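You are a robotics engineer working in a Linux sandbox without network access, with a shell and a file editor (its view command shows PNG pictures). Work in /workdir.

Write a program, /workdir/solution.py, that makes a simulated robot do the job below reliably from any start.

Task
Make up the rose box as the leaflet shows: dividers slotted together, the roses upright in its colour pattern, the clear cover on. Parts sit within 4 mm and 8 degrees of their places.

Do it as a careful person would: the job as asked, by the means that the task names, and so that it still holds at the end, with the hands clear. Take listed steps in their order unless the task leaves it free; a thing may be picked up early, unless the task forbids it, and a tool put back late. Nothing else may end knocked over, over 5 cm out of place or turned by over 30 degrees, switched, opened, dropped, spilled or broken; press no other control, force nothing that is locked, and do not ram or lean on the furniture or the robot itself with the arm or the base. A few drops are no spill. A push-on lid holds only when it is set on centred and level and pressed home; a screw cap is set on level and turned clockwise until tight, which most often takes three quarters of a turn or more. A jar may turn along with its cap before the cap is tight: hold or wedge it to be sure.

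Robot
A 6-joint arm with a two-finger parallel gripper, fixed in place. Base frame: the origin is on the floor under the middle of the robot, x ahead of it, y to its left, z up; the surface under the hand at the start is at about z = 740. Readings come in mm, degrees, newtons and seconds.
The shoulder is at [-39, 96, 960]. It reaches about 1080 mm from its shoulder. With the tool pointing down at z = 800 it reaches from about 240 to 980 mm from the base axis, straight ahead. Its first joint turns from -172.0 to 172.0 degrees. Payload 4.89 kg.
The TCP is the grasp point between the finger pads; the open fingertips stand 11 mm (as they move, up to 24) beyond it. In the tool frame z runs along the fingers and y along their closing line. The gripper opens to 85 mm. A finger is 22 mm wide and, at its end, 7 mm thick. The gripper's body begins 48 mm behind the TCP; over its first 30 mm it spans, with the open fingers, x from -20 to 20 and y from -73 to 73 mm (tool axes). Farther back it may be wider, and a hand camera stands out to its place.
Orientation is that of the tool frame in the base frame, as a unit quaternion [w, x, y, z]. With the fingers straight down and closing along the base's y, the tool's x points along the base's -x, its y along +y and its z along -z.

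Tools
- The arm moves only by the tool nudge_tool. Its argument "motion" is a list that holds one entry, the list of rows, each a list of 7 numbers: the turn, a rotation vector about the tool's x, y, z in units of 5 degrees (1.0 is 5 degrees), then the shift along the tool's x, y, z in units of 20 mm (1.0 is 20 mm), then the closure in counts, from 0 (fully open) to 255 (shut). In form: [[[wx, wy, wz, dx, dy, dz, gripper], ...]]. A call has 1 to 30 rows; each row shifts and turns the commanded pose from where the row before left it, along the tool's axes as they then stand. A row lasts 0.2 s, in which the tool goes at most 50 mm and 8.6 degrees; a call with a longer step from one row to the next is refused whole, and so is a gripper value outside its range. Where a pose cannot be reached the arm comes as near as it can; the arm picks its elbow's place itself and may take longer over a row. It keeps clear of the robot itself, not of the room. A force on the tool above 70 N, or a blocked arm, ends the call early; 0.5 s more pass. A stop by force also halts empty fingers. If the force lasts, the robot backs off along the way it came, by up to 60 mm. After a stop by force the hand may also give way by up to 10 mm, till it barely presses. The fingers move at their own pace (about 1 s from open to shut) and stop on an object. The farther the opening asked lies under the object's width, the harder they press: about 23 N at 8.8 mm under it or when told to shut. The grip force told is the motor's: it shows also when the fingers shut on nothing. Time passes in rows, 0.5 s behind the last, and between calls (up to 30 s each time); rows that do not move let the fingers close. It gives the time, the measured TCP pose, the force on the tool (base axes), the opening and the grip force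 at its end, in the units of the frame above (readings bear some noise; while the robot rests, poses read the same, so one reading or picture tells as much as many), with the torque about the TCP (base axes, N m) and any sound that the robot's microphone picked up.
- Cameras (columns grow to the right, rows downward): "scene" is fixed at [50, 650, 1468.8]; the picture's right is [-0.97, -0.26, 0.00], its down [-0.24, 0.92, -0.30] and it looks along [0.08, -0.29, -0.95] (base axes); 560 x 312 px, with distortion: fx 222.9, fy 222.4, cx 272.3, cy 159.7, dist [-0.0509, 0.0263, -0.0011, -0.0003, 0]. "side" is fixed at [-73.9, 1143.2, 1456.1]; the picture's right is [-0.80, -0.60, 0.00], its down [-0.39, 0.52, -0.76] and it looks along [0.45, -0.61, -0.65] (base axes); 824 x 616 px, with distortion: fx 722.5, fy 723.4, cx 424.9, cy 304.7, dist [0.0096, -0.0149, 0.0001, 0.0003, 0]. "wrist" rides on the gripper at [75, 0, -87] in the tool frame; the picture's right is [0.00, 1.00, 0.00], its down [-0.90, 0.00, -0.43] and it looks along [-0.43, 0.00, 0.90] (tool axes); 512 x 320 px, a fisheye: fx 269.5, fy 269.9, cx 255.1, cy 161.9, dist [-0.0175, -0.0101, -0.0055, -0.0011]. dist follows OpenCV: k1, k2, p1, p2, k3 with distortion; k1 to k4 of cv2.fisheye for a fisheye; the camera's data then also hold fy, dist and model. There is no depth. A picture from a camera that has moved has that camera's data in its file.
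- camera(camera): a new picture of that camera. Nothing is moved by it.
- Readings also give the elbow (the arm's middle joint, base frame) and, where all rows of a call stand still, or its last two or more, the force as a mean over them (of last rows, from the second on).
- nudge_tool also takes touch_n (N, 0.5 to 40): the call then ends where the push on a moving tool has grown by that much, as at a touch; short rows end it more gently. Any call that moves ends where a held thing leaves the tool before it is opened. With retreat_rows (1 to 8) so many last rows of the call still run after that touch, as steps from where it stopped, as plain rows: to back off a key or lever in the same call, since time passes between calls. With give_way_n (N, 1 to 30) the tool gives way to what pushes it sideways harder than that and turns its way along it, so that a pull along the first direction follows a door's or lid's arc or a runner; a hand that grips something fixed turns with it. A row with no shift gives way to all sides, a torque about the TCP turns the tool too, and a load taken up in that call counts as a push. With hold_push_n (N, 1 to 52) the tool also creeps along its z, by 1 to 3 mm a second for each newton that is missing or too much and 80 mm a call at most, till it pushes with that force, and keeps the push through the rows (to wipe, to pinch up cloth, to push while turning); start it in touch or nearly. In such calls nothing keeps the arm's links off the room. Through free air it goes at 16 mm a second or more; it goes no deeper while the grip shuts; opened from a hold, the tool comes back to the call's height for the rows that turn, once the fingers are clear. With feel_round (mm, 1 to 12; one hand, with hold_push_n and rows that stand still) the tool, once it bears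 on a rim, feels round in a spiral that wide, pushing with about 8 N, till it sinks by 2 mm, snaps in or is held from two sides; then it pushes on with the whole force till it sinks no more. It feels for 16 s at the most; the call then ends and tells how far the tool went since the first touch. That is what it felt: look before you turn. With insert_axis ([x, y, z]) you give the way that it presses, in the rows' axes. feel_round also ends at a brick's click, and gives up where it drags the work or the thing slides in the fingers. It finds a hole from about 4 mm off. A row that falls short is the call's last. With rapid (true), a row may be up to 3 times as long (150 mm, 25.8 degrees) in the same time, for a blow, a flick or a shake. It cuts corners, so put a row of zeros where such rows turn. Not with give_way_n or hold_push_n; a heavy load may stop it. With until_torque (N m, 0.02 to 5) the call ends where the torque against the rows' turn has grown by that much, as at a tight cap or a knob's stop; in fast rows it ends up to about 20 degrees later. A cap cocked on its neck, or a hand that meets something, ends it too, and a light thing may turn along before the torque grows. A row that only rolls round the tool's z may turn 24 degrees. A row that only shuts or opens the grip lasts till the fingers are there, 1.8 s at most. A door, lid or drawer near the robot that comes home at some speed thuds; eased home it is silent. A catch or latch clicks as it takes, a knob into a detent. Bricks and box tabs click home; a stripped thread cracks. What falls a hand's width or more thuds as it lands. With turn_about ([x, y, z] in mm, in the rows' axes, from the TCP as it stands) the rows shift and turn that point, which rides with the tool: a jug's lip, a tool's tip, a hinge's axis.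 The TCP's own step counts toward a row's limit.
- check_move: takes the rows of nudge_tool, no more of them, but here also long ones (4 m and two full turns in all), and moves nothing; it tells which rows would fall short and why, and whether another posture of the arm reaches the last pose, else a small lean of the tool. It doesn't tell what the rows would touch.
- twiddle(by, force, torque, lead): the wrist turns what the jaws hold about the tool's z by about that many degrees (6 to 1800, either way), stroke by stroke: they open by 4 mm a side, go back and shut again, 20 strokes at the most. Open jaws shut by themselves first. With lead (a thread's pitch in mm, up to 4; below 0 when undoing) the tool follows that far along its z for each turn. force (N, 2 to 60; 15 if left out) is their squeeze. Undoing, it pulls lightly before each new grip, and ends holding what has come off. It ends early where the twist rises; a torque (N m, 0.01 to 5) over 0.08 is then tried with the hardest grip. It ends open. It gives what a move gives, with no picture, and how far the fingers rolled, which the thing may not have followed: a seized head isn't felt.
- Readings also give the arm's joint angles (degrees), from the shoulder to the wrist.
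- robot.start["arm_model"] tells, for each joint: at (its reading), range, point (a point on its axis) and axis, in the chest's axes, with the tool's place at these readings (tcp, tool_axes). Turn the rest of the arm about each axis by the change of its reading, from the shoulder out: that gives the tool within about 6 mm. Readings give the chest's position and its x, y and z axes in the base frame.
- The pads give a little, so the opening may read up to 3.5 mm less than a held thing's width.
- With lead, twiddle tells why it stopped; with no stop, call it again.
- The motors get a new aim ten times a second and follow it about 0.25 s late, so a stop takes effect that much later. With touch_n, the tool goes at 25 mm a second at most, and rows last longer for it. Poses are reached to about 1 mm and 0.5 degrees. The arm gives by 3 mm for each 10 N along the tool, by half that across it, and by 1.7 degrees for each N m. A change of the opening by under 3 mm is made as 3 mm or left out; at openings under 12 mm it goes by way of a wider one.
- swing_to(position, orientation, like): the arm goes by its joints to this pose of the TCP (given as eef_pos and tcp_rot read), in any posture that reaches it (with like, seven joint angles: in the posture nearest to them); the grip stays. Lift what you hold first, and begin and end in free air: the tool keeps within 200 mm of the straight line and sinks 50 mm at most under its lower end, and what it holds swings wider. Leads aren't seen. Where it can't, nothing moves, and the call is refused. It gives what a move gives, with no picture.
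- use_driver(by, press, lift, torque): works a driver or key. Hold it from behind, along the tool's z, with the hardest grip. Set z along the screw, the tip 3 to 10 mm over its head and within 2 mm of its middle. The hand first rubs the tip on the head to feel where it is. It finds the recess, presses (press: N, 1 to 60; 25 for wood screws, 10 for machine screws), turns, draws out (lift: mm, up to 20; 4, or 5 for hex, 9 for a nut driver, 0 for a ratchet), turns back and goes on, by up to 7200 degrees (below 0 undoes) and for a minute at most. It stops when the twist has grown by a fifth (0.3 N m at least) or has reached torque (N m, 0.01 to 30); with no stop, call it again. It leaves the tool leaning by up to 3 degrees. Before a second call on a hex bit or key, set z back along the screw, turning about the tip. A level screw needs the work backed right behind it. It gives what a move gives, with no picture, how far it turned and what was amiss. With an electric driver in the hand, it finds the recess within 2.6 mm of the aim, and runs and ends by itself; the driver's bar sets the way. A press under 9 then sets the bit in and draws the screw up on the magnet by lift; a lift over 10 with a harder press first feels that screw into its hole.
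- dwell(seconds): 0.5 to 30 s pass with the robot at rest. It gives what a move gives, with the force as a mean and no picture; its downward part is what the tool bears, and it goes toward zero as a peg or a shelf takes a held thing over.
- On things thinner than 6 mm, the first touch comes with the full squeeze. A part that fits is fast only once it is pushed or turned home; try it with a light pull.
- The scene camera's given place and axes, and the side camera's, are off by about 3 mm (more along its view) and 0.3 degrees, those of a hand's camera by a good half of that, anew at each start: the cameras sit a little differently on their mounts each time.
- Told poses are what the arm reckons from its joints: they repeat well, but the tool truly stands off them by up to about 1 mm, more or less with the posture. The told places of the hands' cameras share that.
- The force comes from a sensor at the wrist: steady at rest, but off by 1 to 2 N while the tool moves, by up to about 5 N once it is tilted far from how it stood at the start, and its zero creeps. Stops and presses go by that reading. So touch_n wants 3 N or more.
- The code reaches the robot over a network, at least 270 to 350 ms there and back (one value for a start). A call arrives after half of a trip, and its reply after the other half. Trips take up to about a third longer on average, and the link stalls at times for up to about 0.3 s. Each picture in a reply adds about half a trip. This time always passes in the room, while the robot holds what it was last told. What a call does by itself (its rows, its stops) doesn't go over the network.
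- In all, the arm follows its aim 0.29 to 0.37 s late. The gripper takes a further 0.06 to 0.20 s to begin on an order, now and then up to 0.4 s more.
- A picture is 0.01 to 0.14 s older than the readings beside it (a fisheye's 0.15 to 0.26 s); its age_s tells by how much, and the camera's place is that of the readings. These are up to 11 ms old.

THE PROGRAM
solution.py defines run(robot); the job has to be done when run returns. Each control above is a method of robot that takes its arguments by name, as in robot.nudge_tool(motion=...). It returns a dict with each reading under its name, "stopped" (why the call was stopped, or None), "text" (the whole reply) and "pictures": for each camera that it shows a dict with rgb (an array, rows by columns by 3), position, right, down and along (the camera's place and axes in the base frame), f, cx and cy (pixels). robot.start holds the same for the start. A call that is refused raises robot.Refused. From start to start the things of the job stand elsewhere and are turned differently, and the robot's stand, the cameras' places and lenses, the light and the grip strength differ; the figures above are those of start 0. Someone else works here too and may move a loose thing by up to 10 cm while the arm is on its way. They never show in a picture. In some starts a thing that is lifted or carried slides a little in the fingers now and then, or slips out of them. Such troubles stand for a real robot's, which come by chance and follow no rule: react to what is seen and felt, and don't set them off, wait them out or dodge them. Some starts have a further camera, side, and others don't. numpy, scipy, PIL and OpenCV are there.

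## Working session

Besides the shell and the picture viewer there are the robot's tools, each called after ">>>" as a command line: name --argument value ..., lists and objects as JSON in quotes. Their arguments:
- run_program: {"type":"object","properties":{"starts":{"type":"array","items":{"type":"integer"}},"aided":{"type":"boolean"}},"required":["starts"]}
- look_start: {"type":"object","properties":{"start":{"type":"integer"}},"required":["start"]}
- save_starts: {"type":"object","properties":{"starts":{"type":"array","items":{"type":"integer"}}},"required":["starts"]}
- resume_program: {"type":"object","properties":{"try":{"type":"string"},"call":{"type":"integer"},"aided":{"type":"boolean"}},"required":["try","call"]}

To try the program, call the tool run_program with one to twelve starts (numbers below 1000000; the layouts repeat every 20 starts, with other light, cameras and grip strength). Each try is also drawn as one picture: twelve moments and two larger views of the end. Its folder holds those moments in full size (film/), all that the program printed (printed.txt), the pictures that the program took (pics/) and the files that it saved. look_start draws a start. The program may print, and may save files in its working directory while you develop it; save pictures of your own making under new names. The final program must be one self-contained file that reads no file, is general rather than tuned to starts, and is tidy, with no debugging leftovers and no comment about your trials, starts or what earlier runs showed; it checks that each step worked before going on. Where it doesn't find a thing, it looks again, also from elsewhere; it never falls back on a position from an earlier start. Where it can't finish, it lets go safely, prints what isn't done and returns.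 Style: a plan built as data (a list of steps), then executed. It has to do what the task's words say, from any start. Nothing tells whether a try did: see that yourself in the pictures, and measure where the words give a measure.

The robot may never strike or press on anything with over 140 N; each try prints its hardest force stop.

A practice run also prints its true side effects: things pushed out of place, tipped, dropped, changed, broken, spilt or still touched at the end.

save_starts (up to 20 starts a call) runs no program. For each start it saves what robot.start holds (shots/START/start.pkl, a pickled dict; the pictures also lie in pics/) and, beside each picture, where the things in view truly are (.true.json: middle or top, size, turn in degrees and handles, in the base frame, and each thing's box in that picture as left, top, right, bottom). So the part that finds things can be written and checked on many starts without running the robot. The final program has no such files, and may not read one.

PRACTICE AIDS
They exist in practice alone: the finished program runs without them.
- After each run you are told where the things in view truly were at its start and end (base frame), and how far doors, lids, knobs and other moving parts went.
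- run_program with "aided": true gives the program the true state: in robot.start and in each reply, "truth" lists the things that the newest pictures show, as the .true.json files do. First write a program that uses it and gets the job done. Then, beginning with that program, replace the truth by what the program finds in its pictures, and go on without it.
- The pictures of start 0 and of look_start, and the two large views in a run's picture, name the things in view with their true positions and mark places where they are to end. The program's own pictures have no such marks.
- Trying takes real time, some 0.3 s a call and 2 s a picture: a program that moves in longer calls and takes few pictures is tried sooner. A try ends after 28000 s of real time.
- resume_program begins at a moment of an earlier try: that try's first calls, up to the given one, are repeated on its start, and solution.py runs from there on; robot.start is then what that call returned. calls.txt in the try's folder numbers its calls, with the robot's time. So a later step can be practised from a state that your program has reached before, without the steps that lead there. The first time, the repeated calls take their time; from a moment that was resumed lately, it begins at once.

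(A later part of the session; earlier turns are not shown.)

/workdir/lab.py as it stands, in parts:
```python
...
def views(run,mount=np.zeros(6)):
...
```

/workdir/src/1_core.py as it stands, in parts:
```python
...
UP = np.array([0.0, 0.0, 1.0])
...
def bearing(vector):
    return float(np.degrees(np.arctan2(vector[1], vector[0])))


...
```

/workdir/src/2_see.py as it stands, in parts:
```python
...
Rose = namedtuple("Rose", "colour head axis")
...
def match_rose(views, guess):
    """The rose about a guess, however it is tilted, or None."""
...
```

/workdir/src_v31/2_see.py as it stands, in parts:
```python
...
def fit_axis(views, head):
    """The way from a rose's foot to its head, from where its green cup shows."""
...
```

```bash
cd /workdir && cat src/1_core.py
```

```text
"""Make up the rose gift box: slot the dividers in, set the roses, put the cover on.

Lengths are in mm, angles in degrees, forces in N, all in the base frame.
"""
from collections import Counter, namedtuple
from functools import cache, cached_property, partial
from operator import itemgetter

import cv2
import numpy as np
from scipy.ndimage import gaussian_filter1d
from scipy.optimize import least_squares
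from scipy.spatial.transform import Rotation

# The work place.
TABLE = 740.0
MAT = TABLE + 9
FLOOR = MAT + 5                 # the inside of the box, and the ledge that bears the cover
RIM = MAT + 43
TRAVEL = 900.0                  # the TCP clears everything here, also with a part in the hand
COVER_TRAVEL = 925.0            # the held cover clears the roses
SURVEY = 960.0
BACK, FRONT = -185.0, 195.0     # across the box: how far the parts may lie from it
LEAFLET, LEAFLET_SLOPE = -221.0, 0.35   # where its foot stands, and how it leans back

# Sizes of the parts.
PITCH = 58.0                    # of the cells
RIM_HALF = (117.0, 88.0)        # middle lines of the box's walls
WALL = 2.0
LONG, SHORT = 231.0, 173.0
DIVIDER_HEIGHT, DIVIDER_THICKNESS = 34.0, 3.0
SLOT_DEPTH = {LONG: 28.0, SHORT: 17.0}      # of the guides in the box, and of the notches
NOTCHES = {LONG: ((-PITCH, 0, PITCH), 1), SHORT: ((-PITCH / 2, PITCH / 2), -1)}     # along it; up or down
ROSE_HEIGHT, HEAD_HEIGHT, HEAD_RADIUS = 56.0, 40.0, 21.5
CUP_HEIGHT, CUP_RADII, LYING_TILT = 23.0, (15.5, 18.5), 81.0
COVER_HALF, COVER_HEIGHT = (123.5, 94.2), 66.0
RIBBON, KNOT, BOW, BOW_HEIGHT = 12.0, 18.0, 74.0, 18.0

# The hand.
WIDEST = 85.0
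NEAREST, SPARE = 235.0, 4.0     # the least distance from the first joint, the least reach to spare
LOWEST_WRIST = 865.0
CAMERA = np.array([75.0, 0.0, -87.0])
UP = np.array([0.0, 0.0, 1.0])


class Setback(Exception):
    """An attempt failed in a way that a new attempt may mend."""


# ---------------------------------------------------------------- geometry

def wrap(angle, period=360.0):
    return (angle + period / 2) % period - period / 2


def direction(angle):
    return np.array([np.cos(np.radians(angle)), np.sin(np.radians(angle)), 0.0])


def bearing(vector):
    return float(np.degrees(np.arctan2(vector[1], vector[0])))


def turn(axis, angle):
    return Rotation.from_rotvec(np.radians(angle) * np.asarray(axis, float)).as_matrix()


def attitude(heading, lean=0.0):
    """Tool axes with the camera looking along `heading` and the fingers leaning that way."""
    return turn(UP, heading) @ turn([0, 1, 0], -lean) @ np.diag([-1.0, 1.0, -1.0])


def apart(a, b):
    return float(np.hypot(a[0] - b[0], a[1] - b[1]))


class Place(namedtuple("Place", "x y yaw")):
    """Where a thing stands on the table."""

    def at(self, along=0.0, across=0.0, z=0.0):
        return (np.array([self.x, self.y, z]) + along * direction(self.yaw)
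                + across * direction(self.yaw + 90))

    def shifted(self, along=0.0, across=0.0, by=0.0):
        return Place(*self.at(along, across)[:2], self.yaw + by)

    def facing(self, heading):
        """The same place of a thing with two like ends, with its yaw nearest to `heading`."""
        return Place(self.x, self.y, heading + wrap(self.yaw - heading, 180))

    def local(self, points):
        offset = np.asarray(points, float)[..., :2] - [self.x, self.y]
        return offset @ np.array([direction(self.yaw)[:2], direction(self.yaw + 90)[:2]]).T

    def pose(self, z=0.0):
        return Pose(self.at(z=z), turn(UP, self.yaw))


class Pose(namedtuple("Pose", "position axes")):
    """A pose of the tool or of a part."""

    def at(self, points):
        return self.position + np.asarray(points, float) @ self.axes.T

    def moved(self, shift):
        return Pose(self.position + shift, self.axes)

    def at_height(self, z):
        return Pose(np.array([*self.position[:2], z]), self.axes)

    def turned(self, axis, angle, about):
        rotation = turn(axis, angle)
        return Pose(about + rotation @ (self.position - about), rotation @ self.axes)

    def towards(self, other, part):
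        rotation = Rotation.from_matrix(self.axes.T @ other.axes).as_rotvec()
        return Pose(self.position + part * (other.position - self.position),
                    self.axes @ Rotation.from_rotvec(part * rotation).as_matrix())

    def varied(self, values):
        """The pose shifted along and turned about its own axes, by three values each."""
        return Pose(self.at(values[:3]), self.axes @ Rotation.from_rotvec(np.radians(values[3:])).as_matrix())

    def along_with(self, start, goal):
        """Where this pose gets when another, to which it is fixed, goes from `start` to `goal`."""
        rotation = goal.axes @ start.axes.T
        return Pose(goal.position + rotation @ (self.position - start.position), rotation @ self.axes)

    @property
    def heading(self):
        return bearing(self.axes[:, 1]) - 90

    @property
    def place(self):
        return Place(*self.position[:2], bearing(self.axes[:, 0]))

    @property
    def level(self):
        return self.place.pose(self.position[2])


def camera_pose(point, heading, lean=0.0):
    """The pose with the camera straight above `point` and the TCP at its height."""
    axes = attitude(heading, lean)
    return Pose(point - (axes @ CAMERA) * [1, 1, 0], axes)


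def tip_length(opening):
    """How far the fingertips stand beyond the TCP."""
    return np.sqrt(57.5 ** 2 - (opening / 2 - 5.7) ** 2) - 33.0


def hand_blocks(opening):
    """The hand as blocks in the tool frame, each given by its x, y and z ranges."""
    tip, half = tip_length(opening), opening / 2
    blocks = [((-20, 20), (-73, 73), (-95, -48)), ((-58, 40), (-40, 40), (-200, -80)),
              ((62, 88), (-14, 14), (-110, -81)), ((88, 99), (-14, 14), (-115, -95))]
    for side in (-1, 1):
        blocks += [((-11, 11), (side * half, side * (half + 8)), (tip - 38, tip)),
                   ((-14, 14), (side * half, side * (half + 17)), (tip - 46, tip - 32)),
                   ((-20, 20), (side * (half + 2), side * (half + 33)), (-60, tip - 42))]
    return blocks


def block_points(block, spacing):
    ranges = [np.linspace(a, b, int(np.ceil(abs(b - a) / spacing)) + 1) for a, b in block]
    return np.stack(np.meshgrid(*ranges), -1).reshape(-1, 3)


class Obstacle(namedtuple("Obstacle", "place half radius top")):
    """An upright prism: a rectangle of the given half sizes, grown by `radius`."""

    def distance(self, points):
        outside = np.maximum(np.abs(self.place.local(points)) - self.half, 0)
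        return np.maximum(np.linalg.norm(outside, axis=-1) - self.radius, points[..., 2] - self.top)


class Plate(namedtuple("Plate", "pose length")):
    """A divider in any pose, whose x runs along it and whose z points to its top edge."""

    @property
    def half(self):
        return np.array([self.length, DIVIDER_THICKNESS, DIVIDER_HEIGHT]) / 2

    @property
    def block(self):
        return [(-half, half) for half in self.half]

    def distance(self, points):
        outside = np.abs((points - self.pose.position) @ self.pose.axes) - self.half
        return np.linalg.norm(np.maximum(outside, 0), axis=-1)

    @property
    def upright(self):
        """Whether it stands level on the mat or in the box."""
        (pitch, _, rise), foot = self.pose.axes[2], self.pose.position[2] - DIVIDER_HEIGHT / 2
        return abs(pitch) < 0.04 and abs(rise) > 0.95 and MAT - 7 < foot < FLOOR + 4

    def turned_over(self):
        return self._replace(pose=self.pose.varied([0, 0, 0, 180, 0, 0]))


@cache
def hand_points(*openings):
    return np.concatenate([block_points(block, 8) for opening in openings for block in hand_blocks(opening)])


def clearances(pose, openings, obstacles):
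    """The least distance from the hand, at any of the openings, to each obstacle."""
    points = pose.position + hand_points(*openings) @ pose.axes.T
    points = points[points[:, 2] < LOWEST_WRIST]
    return np.array([obstacle.distance(points).min(initial=99.0) for obstacle in obstacles])


# ---------------------------------------------------------------- the arm

class Arm:
    """Moves the tool along straight lines and keeps track of the commanded pose."""

    def __init__(self, robot, still_holds):
        self.robot, self.still_holds = robot, still_holds
        self.reading = robot.start
        self.aim = self.pose
        self.opening = WIDEST
        model = robot.start["arm_model"]
        points, axes = np.array(model["point"]), np.array(model["axis"])
        lateral = axes[1]
        self.base = np.array(robot.start["chest position"]) + points[0]
        self.stretch = sum(np.linalg.norm(np.cross(points[b] - points[a], lateral))
                           for a, b in ((1, 3), (3, 4)))
        self.side_offset = (points[6] - points[0]) @ lateral
        self.wrist_length = abs((points[6] - points[4]) @ axes[5])
        self.hand_length = (np.array(model["tcp"]) - points[5]) @ axes[6]

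    @property
    def pose(self):
        w, x, y, z = self.reading["tcp_rot"]
        return Pose(np.array(self.reading["eef_pos"], float), Rotation.from_quat([x, y, z, w]).as_matrix())

    @property
    def force(self):
        return np.array(self.reading["contact_force"], float)

    @property
    def width(self):
        return self.reading["gripper_width"]

    def outward(self, point):
        return bearing(np.asarray(point)[:2] - self.base[:2])

    def posture(self, pose):
        """The reach that is to spare at a pose, the angle of the last joint, and the height of the wrist."""
        along = pose.axes[:, 2]
        wrist = pose.position - self.hand_length * along - self.base
        radius = max(np.hypot(*wrist[:2]), self.side_offset)
        lateral = direction(bearing(wrist) - np.degrees(np.arcsin(self.side_offset / radius)) + 90)
        link = np.cross(along, lateral)
        link /= np.linalg.norm(link)
        wrist -= self.wrist_length * link
        return (self.stretch - np.linalg.norm(np.cross(wrist, lateral)),
                np.degrees(np.arctan2(link @ pose.axes[:, 1], -link @ pose.axes[:, 0])), wrist[2] + self.base[2])

    def too_near(self, pose):
        """By how much a pose lies too near the robot's body; a slanted hand needs more room."""
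        along = pose.axes[:, 2]
        flange = apart(pose.position - self.hand_length * along, self.base) - min(180 * np.hypot(*along[:2]), 60)
        return NEAREST - min(apart(pose.position, self.base), flange)

    def reaches(self, *poses):
        for pose in poses:
            spare, roll, height = self.posture(pose)
            if spare < SPARE or abs(roll) > 155 or height < LOWEST_WRIST or self.too_near(pose) > 0:
                return False
        return True

    def first_in_reach(self, poses):
        return next(filter(self.reaches, poses), poses[-1])

    def easier(self, point, yaw):
        """Of the two headings along a line, the one that points away from the robot."""
        outward = self.outward(point)
        return outward + wrap(yaw - outward, 180)

    def within_reach(self, pose):
        """The pose, drawn in or pushed out just so far that the arm can take it."""
        outward = direction(self.outward(pose.position))
        pose = pose.moved(outward * max(0.0, self.too_near(pose)))
        while self.posture(pose)[0] < SPARE:
            pose = pose.moved(-2 * outward)
        return pose

    def _send(self, rows, **limits):
        motion = [[*map(float, step), round(255 * (1 - opening / WIDEST))] for *step, opening in rows]
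        try:
            self.reading = self.robot.nudge_tool(motion=[motion], **limits)
        except self.robot.Refused as refusal:
            raise Setback(str(refusal)) from refusal
        if self.reading["stopped"]:
            self.aim = self.pose
        return self.reading["stopped"]

    def _path(self, start, goal, stride):
        """Poses on the straight way to the goal, turning the way that the last joint allows."""
        spin = wrap(goal.heading - start.heading)
        if abs(self.posture(start)[1] - spin - self.posture(goal)[1]) > 180:
            spin -= 360 * np.sign(spin)
        tilt = Rotation.from_matrix(start.axes.T @ turn(UP, -spin) @ goal.axes).as_rotvec()
        shift = goal.position - start.position
        angle = abs(spin) + np.degrees(np.linalg.norm(tilt))
        count = int(np.ceil(max(np.linalg.norm(shift) / stride, angle / 8, 1)))
        between = [Pose(start.position + shift * part,
                        turn(UP, spin * part) @ start.axes @ Rotation.from_rotvec(tilt * part).as_matrix())
                   for part in np.arange(1, count) / count]
        return [*map(self.within_reach, between), goal]

    def _follow(self, poses, touch):
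        """Run through the poses, and tell whether a touch ended that."""
        alarms = 0
        while poses:
            batch = poses[:30]
            rows = [[*np.degrees(Rotation.from_matrix(a.axes.T @ b.axes).as_rotvec()) / 5,
                     *a.axes.T @ (b.position - a.position) / 20, self.opening] for a, b in zip([self.aim, *batch], batch)]
            stopped = self._send(rows, **({"touch_n": touch} if touch else {}))
            if not stopped:
                self.aim, poses = batch[-1], poses[30:]
            elif touch and "as much as was asked" in stopped:
                return True
            elif "left the tool" in stopped and alarms < 3 and self.still_holds():
                alarms += 1
                poses = poses[np.argmin([np.linalg.norm(pose.at(100 * np.eye(3)) - self.aim.at(100 * np.eye(3)))
                                         for pose in batch]):]
            else:
                raise Setback(stopped.split(";")[0])
        return False

    def move(self, goal, stride=36.0, touch=None, via=()):
        """Go to a pose in straight lines. With `touch`, stop at that force and tell whether it was met."""
        for corners in (via, ()):
            poses = []
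            for start, end in zip([self.aim, *corners], [*corners, goal]):
                poses += poses[-1:] + self._path(start, end, stride)
            if self._follow(poses, touch):
                return True
            miss = np.linalg.norm(self.pose.position - goal.position)
            if miss < 3 and np.linalg.norm(self.force) < 3.5:
                self.aim = self.aim.towards(self.pose, 0.45)
            if miss < 3 or touch:
                return False
            self.aim = self.pose
            if miss > 30:
                break
        raise Setback("the arm doesn't get to its pose")

    def rise(self, z, stride=36.0):
        if self.aim.position[2] < z - 1:
            self.move(self.within_reach(self.aim.at_height(z)), stride)

    def travel(self, goal, z=TRAVEL, stride=36.0):
        """Go to a pose by way of a height at which nothing is in the way."""
        self.move(goal, stride, via=[self.within_reach(pose.at_height(z))
                                     for pose in (self.aim, goal) if pose.position[2] < z - 1])

    def drag(self, shift, push):
        """Bear on what lies under the fingertips with the force `push`, and move by `shift`."""
        step = [0, 0, 0, *self.aim.axes.T @ shift / 200, self.opening]
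        self._send([[0, 0, 0, 0, 0, 0, self.opening]] * 4 + [step] * 10, hold_push_n=push)
        self.aim = self.pose

    def set_opening(self, opening):
        self.opening = float(opening)
        self._send([[0, 0, 0, 0, 0, 0, self.opening]])

    def shut(self, opening):
        """Shut the fingers, and wait until they have come to rest."""
        self.set_opening(opening)
        for _ in range(4):
            if not self._send([[0, 0, 0, 0, 0, 0, self.opening]] * 6):
                return


# ---------------------------------------------------------------- pictures

class View:
    """A picture with its camera. `mount` corrects the camera's shift and turn in its own axes."""

    def __init__(self, picture, mount=np.zeros(6), pose=None, opening=WIDEST, tint=1.0):
        self.pose, self.opening = pose, opening
        self.rgb = np.float32(np.asarray(picture["rgb"]) / tint)
        u, _, vt = np.linalg.svd(np.array([picture[k] for k in ("right", "down", "along")], float))
        self.told = np.array(picture["position"], float), u @ vt
        self.focal = np.array([picture["f"], picture.get("fy", picture["f"])])
        self.centre = np.array([picture["cx"], picture["cy"]])
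        self.fisheye = picture.get("model") == "fisheye"
        self.dist = np.array(picture.get("dist", np.zeros(5)), float)
        self.remount(mount)

    def remount(self, mount):
        position, axes = self.told
        self.position = position + mount[:3] @ axes
        self.axes = Rotation.from_rotvec(np.radians(mount[3:])).as_matrix() @ axes

    def project(self, points):
        """Pixels of points; those behind or far beside the camera come to lie off the picture."""
        q = (np.asarray(points, float) - self.position) @ self.axes.T
        radius = np.hypot(q[..., 0], q[..., 1]) + 1e-9
        angle = np.arctan2(radius, q[..., 2])
        seen = angle < 1.12
        angle, k = np.minimum(angle, 1.12), self.dist
        if self.fisheye:
            bent = angle * np.polyval([*k[::-1], 1], angle ** 2)
            flat = q[..., :2] * (bent / radius)[..., None]
        else:
            x, y = np.moveaxis(q[..., :2] * (np.tan(angle) / radius)[..., None], -1, 0)
            r2 = x * x + y * y
            gain = np.polyval([k[4], k[1], k[0], 1], r2)
            flat = np.stack([x * gain + 2 * k[2] * x * y + k[3] * (r2 + 2 * x * x),
                             y * gain + k[2] * (r2 + 2 * y * y) + 2 * k[3] * x * y], -1)
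        return np.where(seen[..., None], flat * self.focal + self.centre, -1000.0)

    def sights(self, pixels):
        """Unit rays of a fisheye's pixels, in the camera's axes."""
        flat = (np.asarray(pixels, float) - self.centre) / self.focal
        bent = np.linalg.norm(flat, axis=-1) + 1e-9
        angle = bent
        for _ in range(8):
            angle = bent / np.polyval([*self.dist[::-1], 1], angle ** 2)
        return np.concatenate([flat * (np.sin(angle) / bent)[..., None], np.cos(angle)[..., None]], -1)

    def on_level(self, pixels, z):
        rays = self.sights(pixels) @ self.axes
        return self.position + rays * ((z - self.position[2]) / rays[..., 2])[..., None]

    def sample(self, image, points):
        return sample(image, self.project(points))

    def outline(self, pose, *blocks):
        """1 where the picture would show the blocks, given in the frame of a pose."""
        mask = np.zeros(self.rgb.shape[:2], np.float32)
        for block in blocks:
            pixels = self.project(pose.at(block_points(block, 20)))
            pixels = pixels[pixels[:, 0] > -999]
            if len(pixels):
                cv2.fillConvexPoly(mask, cv2.convexHull(np.int32(np.round(pixels))), 1)
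        return mask

    @cached_property
    def clear(self):
        """1 where the picture shows the room, 0 where the hand may hide it."""
        blocks = hand_blocks(self.opening)[4:] if self.pose else ()
        return 1 - cv2.dilate(self.outline(self.pose, *blocks), np.ones((7, 7)))


def sample(image, pixels):
    """The image's values at any array of pixels; zero off the picture."""
    pixels = np.asarray(pixels, np.float32)
    flat = pixels.reshape(-1, 2)
    rows = np.pad(flat, ((0, -len(flat) % 512), (0, 0))).reshape(-1, 512, 2)
    values = cv2.remap(np.asarray(image, np.float32), rows[..., 0], rows[..., 1], cv2.INTER_LINEAR)
    return values.reshape(-1, *image.shape[2:])[:len(flat)].reshape(pixels.shape[:-1] + image.shape[2:])


def blurred(image, sigma):
    return cv2.GaussianBlur(np.asarray(image, np.float32), (0, 0), sigma)


class Grid:
    """A level square of sample points, for views from above."""

    def __init__(self, centre, half, cell):
        self.cell = cell
        steps = np.arange(-half, half + cell / 2, cell)
        self.xy = np.stack(np.meshgrid(centre[0] + steps, centre[1] + steps), -1)

    def at(self, z):
        return np.dstack([self.xy, np.full(self.xy.shape[:2], z)])

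    def stencil(self, half, yaw):
        """Coordinates along and across `yaw` on a small square of cells."""
        steps = np.arange(-int(half / self.cell), int(half / self.cell) + 1) * self.cell
        return np.moveaxis(Place(0, 0, yaw).local(np.stack(np.meshgrid(steps, steps), -1)), -1, 0)

    def best_match(self, image, half, shape, yaws):
        """The place where the mean of an image under `shape(along, across)` is greatest."""
        best = (-np.inf, None)
        for yaw in yaws:
            kernel = shape(*self.stencil(half, yaw)).astype(np.float32)
            score = cv2.filter2D(image, -1, kernel / kernel[kernel > 0].sum(), borderType=cv2.BORDER_CONSTANT)
            best = max(best, (float(score.max()), Place(*self.xy.reshape(-1, 2)[score.argmax()], yaw)),
                       key=lambda match: match[0])
        return best


Band = namedtuple("Band", "start end normal", defaults=[UP])


def trace_band(view, image, band, width, leeway):
    """Pixels on the middle line of a bright band that runs about where `band` says."""
    length = np.linalg.norm(band.end - band.start)
    along = (band.end - band.start) / length
    points = np.linspace(band.start, band.end, max(2, int(length / 4)))
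    pixels = view.project(points)
    tangents, sides = (view.project(points + step) - pixels for step in (along, np.cross(band.normal, along)))
    found = []
    for pixel, tangent, side in zip(pixels, tangents, sides):
        if not 0 < np.linalg.norm(tangent) < 20:
            continue
        tangent = tangent / np.linalg.norm(tangent)
        normal = np.array([-tangent[1], tangent[0]])
        scale = min(abs(side @ normal), 20)
        half, reach = max(width * scale / 2, 1.1), max(leeway * max(scale, 1.0), 1.5)
        offsets = np.arange(-(reach + half + 2), reach + half + 2, 0.25)
        patch = pixel + offsets[None, :, None] * normal + np.arange(-2, 3)[:, None, None] * tangent
        inside = ((patch > 0) & (patch < np.array(image.shape[::-1]) - 1)).all((0, 2))
        profile = sample(image, patch).mean(0)
        slope = gaussian_filter1d(profile, 2.4, order=1) * 4 * (gaussian_filter1d(inside * 1.0, 2.4) > 0.99)
        middles = np.arange(-reach, reach, 0.05)
        rising, falling = np.interp(middles - half, offsets, slope), -np.interp(middles + half, offsets, slope)
        strength = np.sqrt(np.maximum(rising, 0) * np.maximum(falling, 0))
        best = strength.argmax()
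        if 0 < best < len(middles) - 1 and strength[best] > 0.03 * (np.interp(middles[best], offsets, profile) + 20):
            found.append(pixel + middles[best] * normal)
    return np.reshape(found, (-1, 2))


def fit_bands(views, images, lines, guess, width, leeways, spread, before=None):
    """Fit the parameters of `lines(parameters)` to the bands that the views show.

    `spread` tells how far each parameter may stray from the guess, and `before` is called
    with the parameters ahead of each use of the views. Gives the parameters and the number
    of points that bear out each line.
    """
    guess = parameters = np.array(guess, float)

    def misses(values):
        if before:
            before(values)
        segments, errors = lines(values), []
        for view, index, sights in traces:
            normal = np.cross(segments[index].start - view.position, segments[index].end - view.position)
            errors.append(view.focal[0] * sights @ view.axes @ normal / np.linalg.norm(normal))
        return errors

    for leeway in leeways:
        traces = [(view, index, view.sights(trace_band(view, image, segment, width, leeway)))
                  for view, image in zip(views, images) for index, segment in enumerate(lines(parameters))]
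        for scale in (leeway, 0.4):
            parameters = least_squares(lambda values: np.concatenate([*misses(values), 0.4 * (values - guess) / spread]),
                                       parameters, loss="cauchy", f_scale=scale).x
        errors = misses(parameters)
    support = np.zeros(len(lines(parameters)), int)
    for (_, index, _), error in zip(traces, errors):
        support[index] += np.sum(np.abs(error) < max(1.0, width / 5))
    return parameters, support


def patches(block, spacing):
    """The middles of small patches strewn over the faces of a block, and their areas as vectors along the normals."""
    low, high = np.array(block, float).T
    found = []
    for axis in range(3):
        sides = np.delete(high - low, axis)
        count = int(np.prod(np.maximum(np.round(sides / spacing), 1)))
        steps = np.arange(count) + 0.5
        parts = np.stack([steps / count, steps * 0.618034 % 1], 1)
        levels = np.unique(block[axis])
        area = np.tile(np.prod(sides) / count / len(levels) * np.eye(3)[axis], (count, 1))
        found += [np.stack([np.insert(np.delete(low, axis) + parts * sides, axis, level, 1), area], 1)
                  for level in levels if sides.all()]
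    return np.concatenate(found)


def turned_patches(radii, heights, count=14):
    """The like for a round body about the z axis that has the given radii at the given heights."""
    profile, found = np.stack([radii, heights], 1), []
    for index, (low, high) in enumerate(zip(profile, profile[1:])):
        ways = np.array([direction(360 * (step + index / 2) / count) for step in range(count)])
        (radius, height), (outward, upward) = (low + high) / 2, high - low
        found.append(np.stack([radius * ways + height * UP, np.pi * radius / count * (upward * ways - outward * UP)], 1))
    return np.concatenate(found)


def agreement(views, shape, votes, positions, axes):
    """For each pose of a shape, the votes that its outline collects in the views, and the pixels that it covers."""
    points, areas = (np.einsum("nij,pj->npi", axes, shape[:, index]) for index in range(2))
    points, collected, covered = points + positions[:, None], 0.0, 0.0
    for view, vote in zip(views, votes):
        rays = points - view.position
        pixels = view.focal[0] ** 2 * np.abs(np.sum(rays * areas, -1)) / np.linalg.norm(rays, axis=-1) ** 3
        found = view.sample(vote, points)
        collected, covered = collected + np.sum(pixels * found, 1), covered + np.sum(pixels * np.abs(found), 1)
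    return collected, covered


def match_shape(views, parts, guess, spread, rounds=14, count=400):
    """The pose near a guess at which a thing collects the most votes, with those votes and their share.

    Each of its parts is a shape and its votes: for each view a picture with 1 where the part
    may be, -1 where it is not and 0 where nothing is known.
    """
    def tally(positions, axes):
        return np.sum([agreement(views, shape, votes, positions, axes) for shape, votes in parts], 0)

    generator = np.random.default_rng(0)
    mean, covariance = np.zeros(6), np.diag(np.square(spread, dtype=float))
    for _ in range(rounds):
        tries = generator.multivariate_normal(mean, covariance, count)
        collected, _ = tally(guess.at(tries[:, :3]), guess.axes @ Rotation.from_rotvec(np.radians(tries[:, 3:])).as_matrix())
        best = tries[np.argsort(-collected)[:15 + count // 25]]
        covariance = 0.25 * covariance + 0.75 * (best - mean).T @ (best - mean) / len(best)
        mean = best.mean(0)
    pose = guess.varied(mean)
    collected, covered = tally(pose.position[None], pose.axes[None])
    return pose, collected[0], collected[0] / (covered[0] + 1)
```

```bash
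cd /workdir && cat src/4_exp.py src/8_inject.py src/9_dev.py boxes.py build.sh exp.sh rl.py t54.py; diff src_v31/2_see.py src/2_see.py | grep -A28 "def fit_axis"
```

```text
INJECT={}; SEED=4
def run(robot):
    job=seeded(robot); job.find_box(); job.survey(); box=job.box
    note('ROUND')
    for by, across, back in ((-90, 60, 0), (0, 140, 80), (0, -50, 80), (90, -175, 0), (180, -50, 80)):
        for along in (300, 150, 0, -150)[::-1 if across in (140, -175) else 1]:
            job.look_from(camera_pose(box.at(along, across, TRAVEL) - back * direction(box.yaw + by), box.yaw + by))
    note('ROWS')
    for by, across in ((-90, 200), (90, -100)):
        for along in (-100, 50, 200, 350)[::1 if by<0 else -1]:
            job.look_from(camera_pose(box.at(along, across, SURVEY-20), box.yaw + by),SURVEY-20)
    T=[]
    for l in open('log.jsonl'):
        T+=[t for t in _json.loads(l)['truth'] or [] if 'rose' in t['name'] and (t['tilt']>15 or t['centre'][2]>786) and all(t['centre']!=o['centre'] for o in T)]
    for t in T[:2]:
        note('AROUND',t); p=np.array([*t['centre'][:2],TRAVEL]); o=job.arm.outward(p)
        job.look_down_on(p,TRAVEL)
        for by in (90,0,-90): job.look_from(camera_pose(p-70*direction(o+by),o+by))
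    job.arm.rise(SURVEY)

BOXES={(628.1, -376.1, 959.6): (673.7, -524.7, 89.62), (734.2, 177.5, 960.9): (775.8, 35.5, 135.25), (445.7, 581.8, 959.8): (422.8, 425.7, 90.05), (424.1, 394.2, 960.1): (421.0, 425.0, 90.19), (343.8, 536.9, 960.1): (421.7, 376.0, 90.18), (443.3, 716.6, 960.6): (472.3, 373.5, 89.89)}
def seeded(robot):
    job=Job(robot); job.box=Place(*BOXES[min(BOXES,key=lambda k:np.linalg.norm(np.subtract(k,robot.start['eef_pos'])))]); return job


# dev only: fault injection
import zlib as _z
_INJ={'left':None,'rng':None,'count':Counter()}
_take0,_send0,_init0=Job.take,Arm._send,Job.__init__
def _kind(grip,opening): return 'rose' if grip else 'divider' if opening<=16 else 'cover'
def _take(self,pose,opening,grip,check,*a,**k):
    _INJ['left']=None
    _take0(self,pose,opening,grip,check,*a,**k)
    import inspect
    names=[f.function for f in inspect.stack()[:5]]
    kind=next((k for k,f in (('rose','move_rose'),('divider','move_divider'),('cover','move_cover')) if f in names),None)
    if kind in INJECT:
        p,lo,hi,most=INJECT[kind]
        if _INJ['rng'].random()<p and _INJ['count'][kind]<most:
            _INJ['left']=int(_INJ['rng'].integers(lo,hi)); _INJ['kind']=kind
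def _send(self,rows,**limits):
    left=_INJ['left']
    if left is not None and not _JOB[0].held: left=_INJ['left']=None
    if left is None or not any(abs(x)>1e-9 for r in rows for x in r[:6]): return _send0(self,rows,**limits)
    if left>=len(rows):
        _INJ['left']-=len(rows); return _send0(self,rows,**limits)
    _INJ['left']=None; _INJ['count'][_INJ['kind']]+=1
    wide=min(self.width+(12 if _INJ['kind']!='divider' else 10),85)
    new=[*rows[:left],*[[*r[:6],wide] for r in rows[left:left+3]]]
    new+=[[0]*6+[wide]]*4
    note('INJECT',_INJ['kind'],left,len(rows))
    _send0(self,new,**limits)
    self.aim=self.pose
    _send0(self,[[0]*6+[self.opening]])
    self.reading=dict(self.reading,stopped='stopped in row 1: the held thing left the tool; injected'); self.aim=self.pose
    return self.reading['stopped']
def _init1(self,robot):
    _init0(self,robot)
    _INJ['rng']=np.random.default_rng(_z.crc32(str((robot.start['eef_pos'],robot.start['joint angles'] if 'joint angles' in robot.start else 0,[np.asarray(p['rgb']).sum() for p in robot.start.get('pictures',{}).values()],SEED)).encode()))
Job.take,Arm._send,Job.__init__=_take,_send,_init1


import json as _json, traceback as _tb
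np.set_printoptions(suppress=True,precision=2,linewidth=220)
_F=open('dev.txt','w')
def note(*a):
    def f(x):
        if isinstance(x,Place): return 'P(%.1f,%.1f,%.2f)'%tuple(x)
        if isinstance(x,(float,np.floating)): return '%.2f'%x
        if isinstance(x,(list,tuple)): return '('+' '.join(f(y) for y in x)+')'
        return str(x)
    print(*[f(x) for x in a],file=_F,flush=True)
class _Log:
    def __init__(s,r): s._r=r; s.start=r.start; s.Refused=r.Refused; s.n=0; s.last=r.start; s.f=open('log.jsonl','w'); s.truth=r.start.get('truth')
    def __getattr__(s,name):
        def call(**kw):
            r=getattr(s._r,name)(**kw); s.n+=1
            if 'truth' in r: s.truth=r['truth']
            if 'eef_pos' in r:
                s.last=r
                extra={k:v for k,v in kw.items() if k!='motion'}
                note('   #%d'%s.n,'t',r['t'],str(r['eef_pos']),'F',str(r['contact_force']),'M',str(r['moment']),'w',r['gripper_width'],r['finger_force'],extra or '',(r['stopped'] or '')[:120], str([l for l in r['text'].split('\n') if 'sound' in l or 'short' in l or 'felt' in l] or ''))
            if name=='camera':
                p=r['pictures'][kw['camera']]
                s.f.write(_json.dumps({'n':s.n,'cam':kw['camera'],'pos':[float(x) for x in p['position']],'eef':s.last['eef_pos'],'rot':s.last['tcp_rot'],'w':s.last['gripper_width'],'truth':r.get('truth'),'mount':[float(x) for x in _JOB[0].mount] if _JOB else [0]*6})+'\n'); s.f.flush()
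                note('   #%d'%s.n,'picture',kw['camera'])
            return r
        return call
_JOB=[]
_init=Job.__init__
def _i(self,*a,**k): _init(self,*a,**k); _JOB[:]=[self]
Job.__init__=_i
_run=run
def run(robot):
    try: _run(_Log(robot))
    except Exception:
        note(_tb.format_exc()); raise

BOXES={(628.1, -376.1, 959.6): (673.7, -524.7, 89.62), (734.2, 177.5, 960.9): (775.8, 35.5, 135.25), (445.7, 581.8, 959.8): (422.8, 425.7, 90.05), (424.1, 394.2, 960.1): (421.0, 425.0, 90.19), (343.8, 536.9, 960.1): (421.7, 376.0, 90.18), (443.3, 716.6, 960.6): (472.3, 373.5, 89.89)}
def seeded(robot):
    job=Job(robot); job.box=Place(*BOXES[min(BOXES,key=lambda k:np.linalg.norm(np.subtract(k,robot.start['eef_pos'])))]); return job
cat src/1_core.py src/2_see.py src/3_job.py src/9_dev.py > solution.py && python3 -m py_compile solution.py
cat src/1_core.py src/2_see.py src/3_job.py src/4_exp.py src/8_inject.py src/9_dev.py > solution.py && python3 -m py_compile solution.py
from lab import *
import re,time
RUNS=['033_start240','034_start258','035_start245','036_start243','037_start225']
def load(r):
    vs=views(r); txt=open(f'runs/{r}/dev.txt').read()
    box=Place(*eval(re.findall(r'^box P(\(.*?\))',txt,re.M)[0]))
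    T=[]
    for v in vs:
        T+=[t for t in v.log['truth'] or [] if 'rose' in t['name'] and all(np.linalg.norm(np.subtract(t['centre'],o['centre']))>5 for o in T)]
    odd=[t for t in T if t['tilt']>15 or t['centre'][2]>786][0]
    return dict(box=box,survey=vs[5:10],round=vs[10:30],rows=vs[30:38],near=vs[38:42],T=T,odd=odd)
from rl import *
for r in RUNS:
    d=load(r); o=d['odd']; R=match_rose(d['near'],Rose(o['name'].split()[0],np.array(o['centre'])+[5,-5,6.],UP)); print(r,R.head-12*R.axis-o['centre'],o['tilt'])
    t=time.time(); H=[h for h in spot_heads(d['rows']+d['survey'],d['box'].at(130,40)) if BACK<d['box'].local(h.head)[1]<FRONT]; out=[]
    for h in H:
        T=min(d['T'],key=lambda t:np.linalg.norm(np.add(t['centre'],[0,0,12])-h.head)); e=h.head-T['centre']
        out.append('%s%d%s'%(h.colour[0],h.head[2],'*odd' if T is o and np.hypot(*e[:2])<20 else '' if np.hypot(*e[:2])<5 and T['name'][0]==h.colour[0] else '!(%d,%d)'%tuple(d['box'].local(h.head))))
    print('   %.0fs'%(time.time()-t),len(H),*out)
< def fit_axis(views, head):
<     """The way from a rose's foot to its head, from where its green cup shows."""
<     steps = np.arange(-50, 51.0)
<     flat = np.stack(np.meshgrid(steps, steps), -1)
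<     beside_head = np.linalg.norm(flat, axis=-1) > HEAD_RADIUS + 1
<     ring = np.array([direction(angle) for angle in range(0, 360, 30)])
<     cup = np.concatenate([ring * radius + (z - HEAD_HEIGHT) * UP for radius, z in zip(CUP_RADII, (0, CUP_HEIGHT))])
<     planes = [across_sight(view, head) for view in views]
<     votes = [view.sample((1.0 * is_cup(view) - is_ground(view)) * view.clear, head + flat @ plane) * beside_head
<              for view, plane in zip(views, planes)]
< 
<     def merit(rotation):
<         total = 0.0
<         for view, plane, vote in zip(views, planes, votes):
<             sight, points = head - view.position, head + cup @ rotation.T - view.position
<             outline = (points * (sight @ sight / (points @ sight))[:, None]) @ plane.T
<             mask = np.zeros(vote.shape, np.uint8)
<             cv2.fillConvexPoly(mask, cv2.convexHull(np.int32(np.round(outline + 50))), 1)
<             total += vote[mask > 0].sum()
<         return total
< 
<     lying = head[2] < MAT + HEAD_RADIUS + 4
<     tilts = [LYING_TILT] if lying else range(18, 100, 9)
<     tilted = max((turn(direction(azimuth), tilt) for tilt in tilts for azimuth in range(0, 360, 5)), key=merit)
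<     return tilted @ UP if lying or merit(tilted) > max(merit(np.eye(3)), 0) + 150 else UP
---
> def rose_votes(view, colour):
>     """The votes of a picture for the head of a rose of this colour, and those for its cup."""
>     r, g, b = channels(view, 1.5) - 4
```

```bash
cd /workdir && cat lab.py t52.py; ls runs | tail -40 | tr '\n' ' '; grep -h "^survey" runs/025_*/dev.txt | cut -c1-260 | head -4; grep -B6 -A3 "stand up" runs/032_*/dev.txt | cut -c1-200 | head -40
```

```text
import json, glob, pickle, numpy as np, cv2, sys
from PIL import Image
np.set_printoptions(suppress=True,precision=2,linewidth=220)
def note(*a): print(*a)
exec(open('src/1_core.py').read()); exec(open('src/2_see.py').read())
def loadpic(f):
    d=json.load(open(f[:-4]+'.json')); d['rgb']=np.array(Image.open(f).convert('RGB')); return d
def views(run,mount=np.zeros(6)):
    fs=sorted(glob.glob(f'runs/{run}/pics/*_wrist.png'),key=lambda f:int(f.split('/')[-1].split('_')[0]))
    fs=[f for f in fs if not f.endswith('/000_wrist.png')]
    L=[json.loads(l) for l in open(f'runs/{run}/log.jsonl')]
    L=[l for l in L if l['cam']=='wrist']
    out=[]
    for f,l in zip(fs[-len(L):],L):
        w,x,y,z=l['rot']
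        v=View(loadpic(f),np.array(l.get('mount',mount),float),Pose(np.array(l['eef']),Rotation.from_quat([x,y,z,w]).as_matrix()),l['w']); v.file=f; v.log=l
        out.append(v)
    t=measure_tint(out[:5])
    for v in out: v.rgb=np.float32(v.rgb/t); v.tint=t
    return out
def truth(s):
    T={}
    for f in glob.glob(f'shots/{s}/**/*.true.json',recursive=True):
        d=json.load(open(f))
        for t in (d if isinstance(d,list) else d.get('things',[])): T[t['name']]=t
    return T
def save(ims,out,cols=2,scale=1):
    ims=[np.clip(i,0,255).astype(np.uint8) for i in ims]
    ims=[np.dstack([i]*3) if i.ndim==2 else i for i in ims]
    h=max(i.shape[0] for i in ims); w=max(i.shape[1] for i in ims)
    W=np.zeros((h*((len(ims)+cols-1)//cols),w*cols,3),np.uint8)
    for k,i in enumerate(ims): W[(k//cols)*h:(k//cols)*h+i.shape[0],(k%cols)*w:(k%cols)*w+i.shape[1]]=i
    Image.fromarray(W).resize((int(W.shape[1]*scale),int(W.shape[0]*scale)),Image.LANCZOS).save(out)
MOUNTS={0:[0.05,1.24,1.49,.2,-.17,-.03],6:[1.14,-.12,.29,.2,.15,.03],9:[.33,1.94,2.45,.1,-.18,-.02],15:[.53,-1.12,.91,.15,-.15,-.01],16:[1.38,-.38,-1.82,.03,-.34,-.02]}
from t42 import *
class R: start=st; Refused=Exception
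class Stop(Exception): pass
def case(run,box,head,axis,filled=()):
    j=Job(R); j.box=j.bench=box; j.views=views(run)[5:10]; j.filled=set(filled)
    j.take_rose=lambda rose,pose: print('   grasp',pose.position,pose.axes[:,2],pose.axes[:,1])
    j.arm.rise=lambda z:None
    j.put_rose=lambda c,pose,head: print('   goal',head,pose.axes[:,2],pose.axes[:,1])
    j.look_from=lambda pose,z: print('   look',j.arm.reaches(pose),pose.position,pose.axes[:,2],j.arm.reaches(pose.moved(-60*direction(pose.heading))))
    j.look_down_on(head,TRAVEL-25); t=time.time()
    try: j.stand_up(Rose('pink',np.array(head,float),np.array(axis,float)))
    except Setback as e: print('  ',e)
    print('   %.1fs'%(time.time()-t))
ax=lambda az,t: direction(az)*np.sin(np.radians(t))+UP*np.cos(np.radians(t))
for az in (87,0,-45,143,-127): case('030_start229',Place(525,425,90),[558,892,761.5],ax(az,81))
case('030_start225',Place(674.8,-524.6,90.06),[608.8,-448.6,791.6],ax(-90,90))
case('030_start225',Place(674.8,-524.6,90.06),[608.8,-448.6,786],ax(-90,60))
026_start196 027_start180 027_start181 027_start182 027_start183 027_start185 027_start186 027_start195 027_start196 028_start200 028_start201 028_start202 028_start203 028_start204 028_start207 028_start213 028_start216 029_start204 030_start223 030_start225 030_start229 030_start230 030_start231 030_start232 030_start237 030_start239 031_start240 031_start243 031_start245 031_start249 031_start250 031_start252 031_start254 031_start258 032_start240 033_start240 034_start258 035_start245 036_start243 037_start225 survey (P(566.7,688.5,88.39) P(489.0,705.2,89.33)) P(472.2,114.7,114.00) 12 ((p [373. 741.]) (p [435. 741.]) (p [373. 803.]) (r [332. 606.]) (w [435. 803.]) (w [311. 742.]) (p [311. 803.]) (p [373. 680.]) (r [436. 680.]) (p [281. 434.]) (r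 [303. 325.]) (r [300
survey (P(435.6,704.0,89.41) P(524.3,707.4,89.30) P(249.6,731.1,71.57)) P(435.3,111.1,57.00) 12 ((p [324. 740.]) (p [386. 741.]) (r [386. 617.]) (w [386. 803.]) (p [326. 828.]) (w [262. 741.]) (r [256. 612.]) (p [262. 803.]) (p [324. 679.]) (r [387. 680.]) (r 
survey (P(434.8,705.9,89.36) P(523.3,698.7,89.10)) P(347.3,117.8,6.00) 12 ((p [323. 742.]) (p [385. 742.]) (p [323. 804.]) (w [386. 804.]) (w [261. 742.]) (p [261. 618.]) (p [261. 804.]) (r [253. 433.]) (p [323. 680.]) (r [386. 681.]) (r [261. 681.]) (r [280. 
survey (P(191.7,542.4,90.41)) P(347.4,117.0,6.00) 10 ((p [362. 457.]) (w [426. 459.]) (r [361. 514.]) (r [364. 342.]) (p [480. 397.]) (p [421. 515.]) (p [481. 457.]) (r [482. 515.]) (r [483. 341.]) (p [362. 402.]))
```

```bash
cd /workdir && cat > t55.py <<'EOF'
from lab import *
import re,time,lab
note=lambda *a:None
exec(re.search(r'def fit_axis.*?(?=\n\n\n)',open('src_v31/2_see.py').read(),re.S).group(0))
import builtins
for r in sys.argv[1:]:
    vs={v.log['n']:v for v in views(r)}; pics=[]; ups=[]; k=0
    for l in open(f'runs/{r}/dev.txt'):
        m=re.match(r'\s+#(\d+) picture wrist',l)
        if m: pics.append(int(m.group(1)))
        m=re.match(r'  rose (\w+) \[(.*?)\] \[(.*?)\] (\S+)',l)
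        if m and float(m.group(4))<2:
            head=np.array(m.group(3).split(),float); V=[vs[n] for n in pics[-2:]]
            old=fit_axis(V,head); k+=1
            if old[2]>0.99 and k%3: continue
            lab.note=lambda *a:None
            R=match_rose(V,Rose(m.group(1),head,UP))
            if old[2]>0.99: ups.append('%s%.0f:%s'%(m.group(1)[0],head[2],'None' if R is None else '%.0f'%np.degrees(np.arccos(R.axis[2]))))
            else: print(r,'tilted',m.group(1),head,'old %.0f az %.0f'%(np.degrees(np.arccos(old[2])),bearing(old)),'new',R and ('%.0f az %.0f'%(np.degrees(np.arccos(R.axis[2])),bearing(R.axis)),R.head-head))
    print(r,*ups,flush=True)
EOF
ls -d runs/025_* runs/028_* | tr '\n' ' '; (python3 t55.py $(ls runs | grep ^025_) | grep -v "rose match" > a.txt &) ; python3 t55.py $(ls runs | grep -E "^03[01]_") | grep -v "rose match" > b.txt; sleep 5; cat a.txt b.txt
```

```text
runs/025_start162 runs/025_start163 runs/025_start164 runs/025_start167 runs/025_start168 runs/025_start169 runs/025_start171 runs/025_start173 runs/025_start174 runs/025_start176 runs/028_start200 runs/028_start201 runs/028_start202 runs/028_start203 runs/028_start204 runs/028_start207 runs/028_start213 runs/028_start216 025_start162 p789:11 p788:15 r788:9 r789:2
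025_start163 p788:14 p788:11 r788:7 r789:6
025_start164 p789:11 p789:10 r789:12 r789:18
025_start167 p789:6 p787:8 r789:10 r788:19
025_start168 p789:14 p787:17 r789:15 r789:3
025_start169 p789:11 p788:7
025_start171 tilted pink [455.54 885.31 756.56] old 81 az 95 new ('94 az 94', array([ 0.28, -1.  ,  3.07]))
025_start171 tilted pink [280.54 580.48 768.48] old 81 az -110 new ('78 az -110', array([-0.46,  0.11,  4.42]))
025_start171 p789:9 p790:11 r790:12 r789:13
025_start173 w788:8 p787:8 p789:9 r788:6
025_start174 p789:9 p788:9 r789:6 r790:6
025_start176 p788:7 p788:7 r788:3 r789:14
030_start223 p789:5 p789:11 p788:9 r791:14
030_start225 tilted white [ 608.79 -448.63  791.59] old 90 az -90 new ('63 az -90', array([-0.88,  1.23, 11.91]))
030_start225 tilted white [ 608.67 -448.63  791.9 ] old 90 az -90 new ('63 az -87', array([ 0.23,  1.47, 11.22]))
030_start225 tilted white [ 608.7  -448.63  792.17] old 81 az -90 new ('64 az -90', array([-1.23,  1.21, 11.11]))
030_start225 tilted white [ 608.66 -448.51  792.4 ] old 81 az -90 new ('64 az -89', array([-1.15,  1.23, 11.2 ]))
030_start225
030_start229 p788:13 p787:6
030_start230 tilted red [470.14 375.81 761.5 ] old 81 az 135 new ('95 az 133', array([ 2.18, -0.74, -7.86]))
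030_start230 p788:19 p788:2 p787:10 r790:14 r790:13 r796:5 r796:19
030_start231 tilted pink [457.25 886.07 754.02] old 81 az 95 new ('91 az 94', array([ 0.61, -1.06,  5.64]))
030_start231 tilted pink [271.9  571.86 770.79] old 81 az -110 new ('76 az -110', array([-0.21,  0.24,  2.76]))
030_start231 w788:6 p788:14 r788:4 r790:8
030_start232 tilted red [508.21 892.88 744.32] old 81 az 95 new ('90 az 88', array([ 3.32, -3.05, 13.98]))
030_start232 tilted red [508.05 893.16 742.63] old 81 az 95 new ('89 az 92', array([ 1.13, -3.43,  9.43]))
030_start232 tilted red [508.18 893.48 742.49] old 81 az 95 new ('89 az 87', array([ 3.71, -3.42, 17.27]))
030_start232 tilted red [508.34 892.58 747.04] old 81 az 95 new ('89 az 90', array([ 2.42, -2.76,  9.05]))
030_start232 tilted red [507.6  892.8  746.97] old 81 az 95 new ('89 az 91', array([ 1.36, -2.48,  6.96]))
030_start232 tilted red [508.2  893.25 743.04] old 81 az 95 new ('89 az 89', array([ 2.73, -3.32, 13.15]))
030_start232 tilted red [507.93 893.91 738.48] old 81 az 95 new ('92 az 88', array([ 3.49, -4.55, 17.97]))
030_start232 tilted red [507.95 893.26 742.67] old 81 az 95 new ('91 az 88', array([ 3.33, -3.6 , 15.16]))
030_start232 tilted red [508.03 892.94 744.58] old 81 az 95 new ('90 az 87', array([ 3.64, -3.31, 14.42]))
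030_start232 tilted red [508.4  892.68 746.26] old 81 az 95 new ('90 az 92', array([ 1.22, -2.87,  7.22]))
030_start232 tilted red [508.28 892.95 745.05] old 81 az 95 new ('91 az 92', array([ 1.  , -3.48,  6.99]))
030_start232 tilted red [508.39 892.66 746.24] old 81 az 95 new ('89 az 91', array([ 1.55, -2.8 ,  8.77]))
030_start232 tilted red [508.27 893.06 744.7 ] old 81 az 95 new ('89 az 88', array([ 3.42, -3.05, 14.48]))
030_start232 tilted red [508.02 892.73 745.62] old 81 az 95 new ('89 az 90', array([ 2.66, -2.81, 12.32]))
030_start232 tilted red [508.05 893.08 744.17] old 81 az 95 new ('89 az 87', array([ 3.8 , -3.15, 15.7 ]))
030_start232 tilted red [508.08 893.29 744.09] old 81 az 95 new ('89 az 90', array([ 2.24, -3.42, 11.18]))
030_start232 tilted red [507.97 892.78 744.75] old 81 az 95 new ('90 az 89', array([ 2.68, -3.14, 11.63]))
030_start232 tilted red [508.01 892.84 743.83] old 81 az 95 new ('89 az 88', array([ 3.62, -3.29, 16.98]))
030_start232 tilted red [508.04 893.01 744.5 ] old 81 az 95 new ('90 az 87', array([ 3.81, -3.54, 15.82]))
030_start232 tilted red [508.2  893.03 743.99] old 81 az 95 new ('89 az 92', array([ 1.1 , -3.11,  7.11]))
030_start232 tilted red [507.93 893.05 744.02] old 81 az 95 new ('88 az 90', array([ 2.67, -2.89, 14.74]))
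030_start232 tilted red [508.11 893.17 745.11] old 81 az 95 new ('89 az 89', array([ 2.75, -3.19, 11.09]))
030_start232 tilted red [508.13 892.87 745.89] old 81 az 95 new ('89 az 91', array([ 1.47, -2.85,  7.53]))
030_start232 tilted red [507.77 893.52 741.62] old 81 az 95 new ('90 az 92', array([ 1.45, -3.8 ,  9.62]))
030_start232 tilted red [508.06 893.32 741.41] old 81 az 95 new ('87 az 88', array([ 3.3 , -3.13, 17.98]))
030_start232 tilted red [508.38 892.77 745.62] old 81 az 95 new ('89 az 87', array([ 3.45, -3.02, 13.38]))
030_start232 tilted red [507.96 893.29 743.09] old 81 az 95 new ('89 az 87', array([ 3.67, -3.48, 15.65]))
030_start232 tilted red [508.11 893.41 744.09] old 81 az 95 new ('90 az 90', array([ 2.47, -3.36, 10.8 ]))
030_start232 tilted red [508.28 892.73 746.14] old 81 az 95 new ('89 az 91', array([ 1.62, -2.68,  8.43]))
030_start232 tilted red [508.15 892.89 745.21] old 81 az 95 new ('89 az 91', array([ 1.51, -2.94,  8.03]))
030_start232 p789:5 p788:13 p786:18 r790:11
030_start237 p789:6 p788:9 r790:12 r789:13
030_start239 tilted red [717.99  19.45 769.42] old 81 az -85 new ('93 az -83', array([ 1.03,  1.02, -6.49]))
030_start239 p789:5 p789:9 r790:4
031_start240 tilted white [353.37 456.38 800.93] old 63 az 180 new ('63 az -179', array([ 0.44, -0.73, -0.68]))
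031_start240 tilted pink [312.55 884.63 765.09] old 81 az 90 new ('82 az 89', array([ 0.06,  0.52, -3.07]))
031_start240 tilted pink [271.87 695.35 769.63] old 81 az -130 new ('65 az -131', array([ 0.28, -0.33,  5.2 ]))
031_start240 w788:7 p788:7 p788:10
031_start243 tilted white [437.01 567.32 778.51] old 63 az -25 new ('93 az -20', array([  0.29,   1.39, -10.84]))
031_start243 tilted white [438.06 569.82 778.3 ] old 63 az -20 new ('93 az -19', array([  0.15,   1.17, -10.82]))
031_start243 tilted white [439.27 569.97 777.76] old 63 az -25 new ('75 az -22', array([ 0.37,  1.03, -8.36]))
031_start243 tilted white [442.39 569.93 778.88] old 63 az -25 new ('73 az -27', array([ 0.25,  0.75, -8.9 ]))
031_start243
031_start245 tilted pink [ 629.38 -373.46  777.65] old 63 az -25 new ('87 az -24', array([ 0.54,  0.6 , -7.72]))
031_start245 tilted pink [ 626.32 -371.22  779.73] old 63 az -30 new ('66 az -25', array([ 0.32,  1.69, -4.  ]))
031_start245 tilted pink [ 626.74 -370.87  778.62] old 63 az -30 new ('66 az -25', array([ 0.18,  1.35, -3.5 ]))
031_start245 tilted pink [ 626.85 -371.13  779.5 ] old 63 az -30 new ('65 az -26', array([ 0.59,  1.78, -4.57]))
031_start245 tilted pink [ 627.01 -370.9   780.09] old 63 az -30 new ('65 az -26', array([ 0.7 ,  1.58, -5.58]))
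031_start245 p788:5 p788:6 p789:7
031_start249 tilted pink [559.42 888.92 762.7 ] old 81 az 85 new ('85 az 86', array([-0.35,  0.05, -0.92]))
031_start249 tilted pink [637.44 243.9  769.63] old 81 az -155 new ('70 az -157', array([0.18, 0.13, 3.5 ]))
031_start249 w789:11 p788:13 p788:6 p789:9 r788:2
031_start250 tilted white [801.92   4.62 798.63] old 81 az -30 new ('55 az -35', array([-3.69, -0.71, 14.36]))
031_start250 tilted white [723.35 182.05 770.86] old 81 az -145 new ('78 az -143', array([0.17, 0.37, 0.65]))
031_start250 tilted white [723.57 182.13 769.34] old 81 az -140 new ('81 az -142', array([0.39, 0.22, 0.72]))
031_start250 w789:7
031_start252 tilted red [511.97 889.4  763.92] old 81 az 90 new ('80 az 92', array([-1.17,  0.94, -7.92]))
031_start252 tilted red [318.   575.1  769.74] old 81 az -115 new ('100 az -115', array([ 0.97,  2.21, -9.19]))
031_start252 w788:8 p789:17 p789:18 r790:10
031_start254 tilted pink [338.87 534.99 772.32] old 81 az 90 new ('83 az 89', array([ 0.15,  0.89, -2.  ]))
031_start254 tilted pink [343.29 535.   772.2 ] old 81 az 85 new ('82 az 86', array([ 0.29,  1.45, -2.86]))
031_start254 tilted pink [342.66 535.91 772.97] old 81 az 85 new ('88 az 85', array([ 0.  ,  0.48, -0.3 ]))
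031_start254 w789:9 p789:7
031_start258 p789:21 p789:11 p788:10
```

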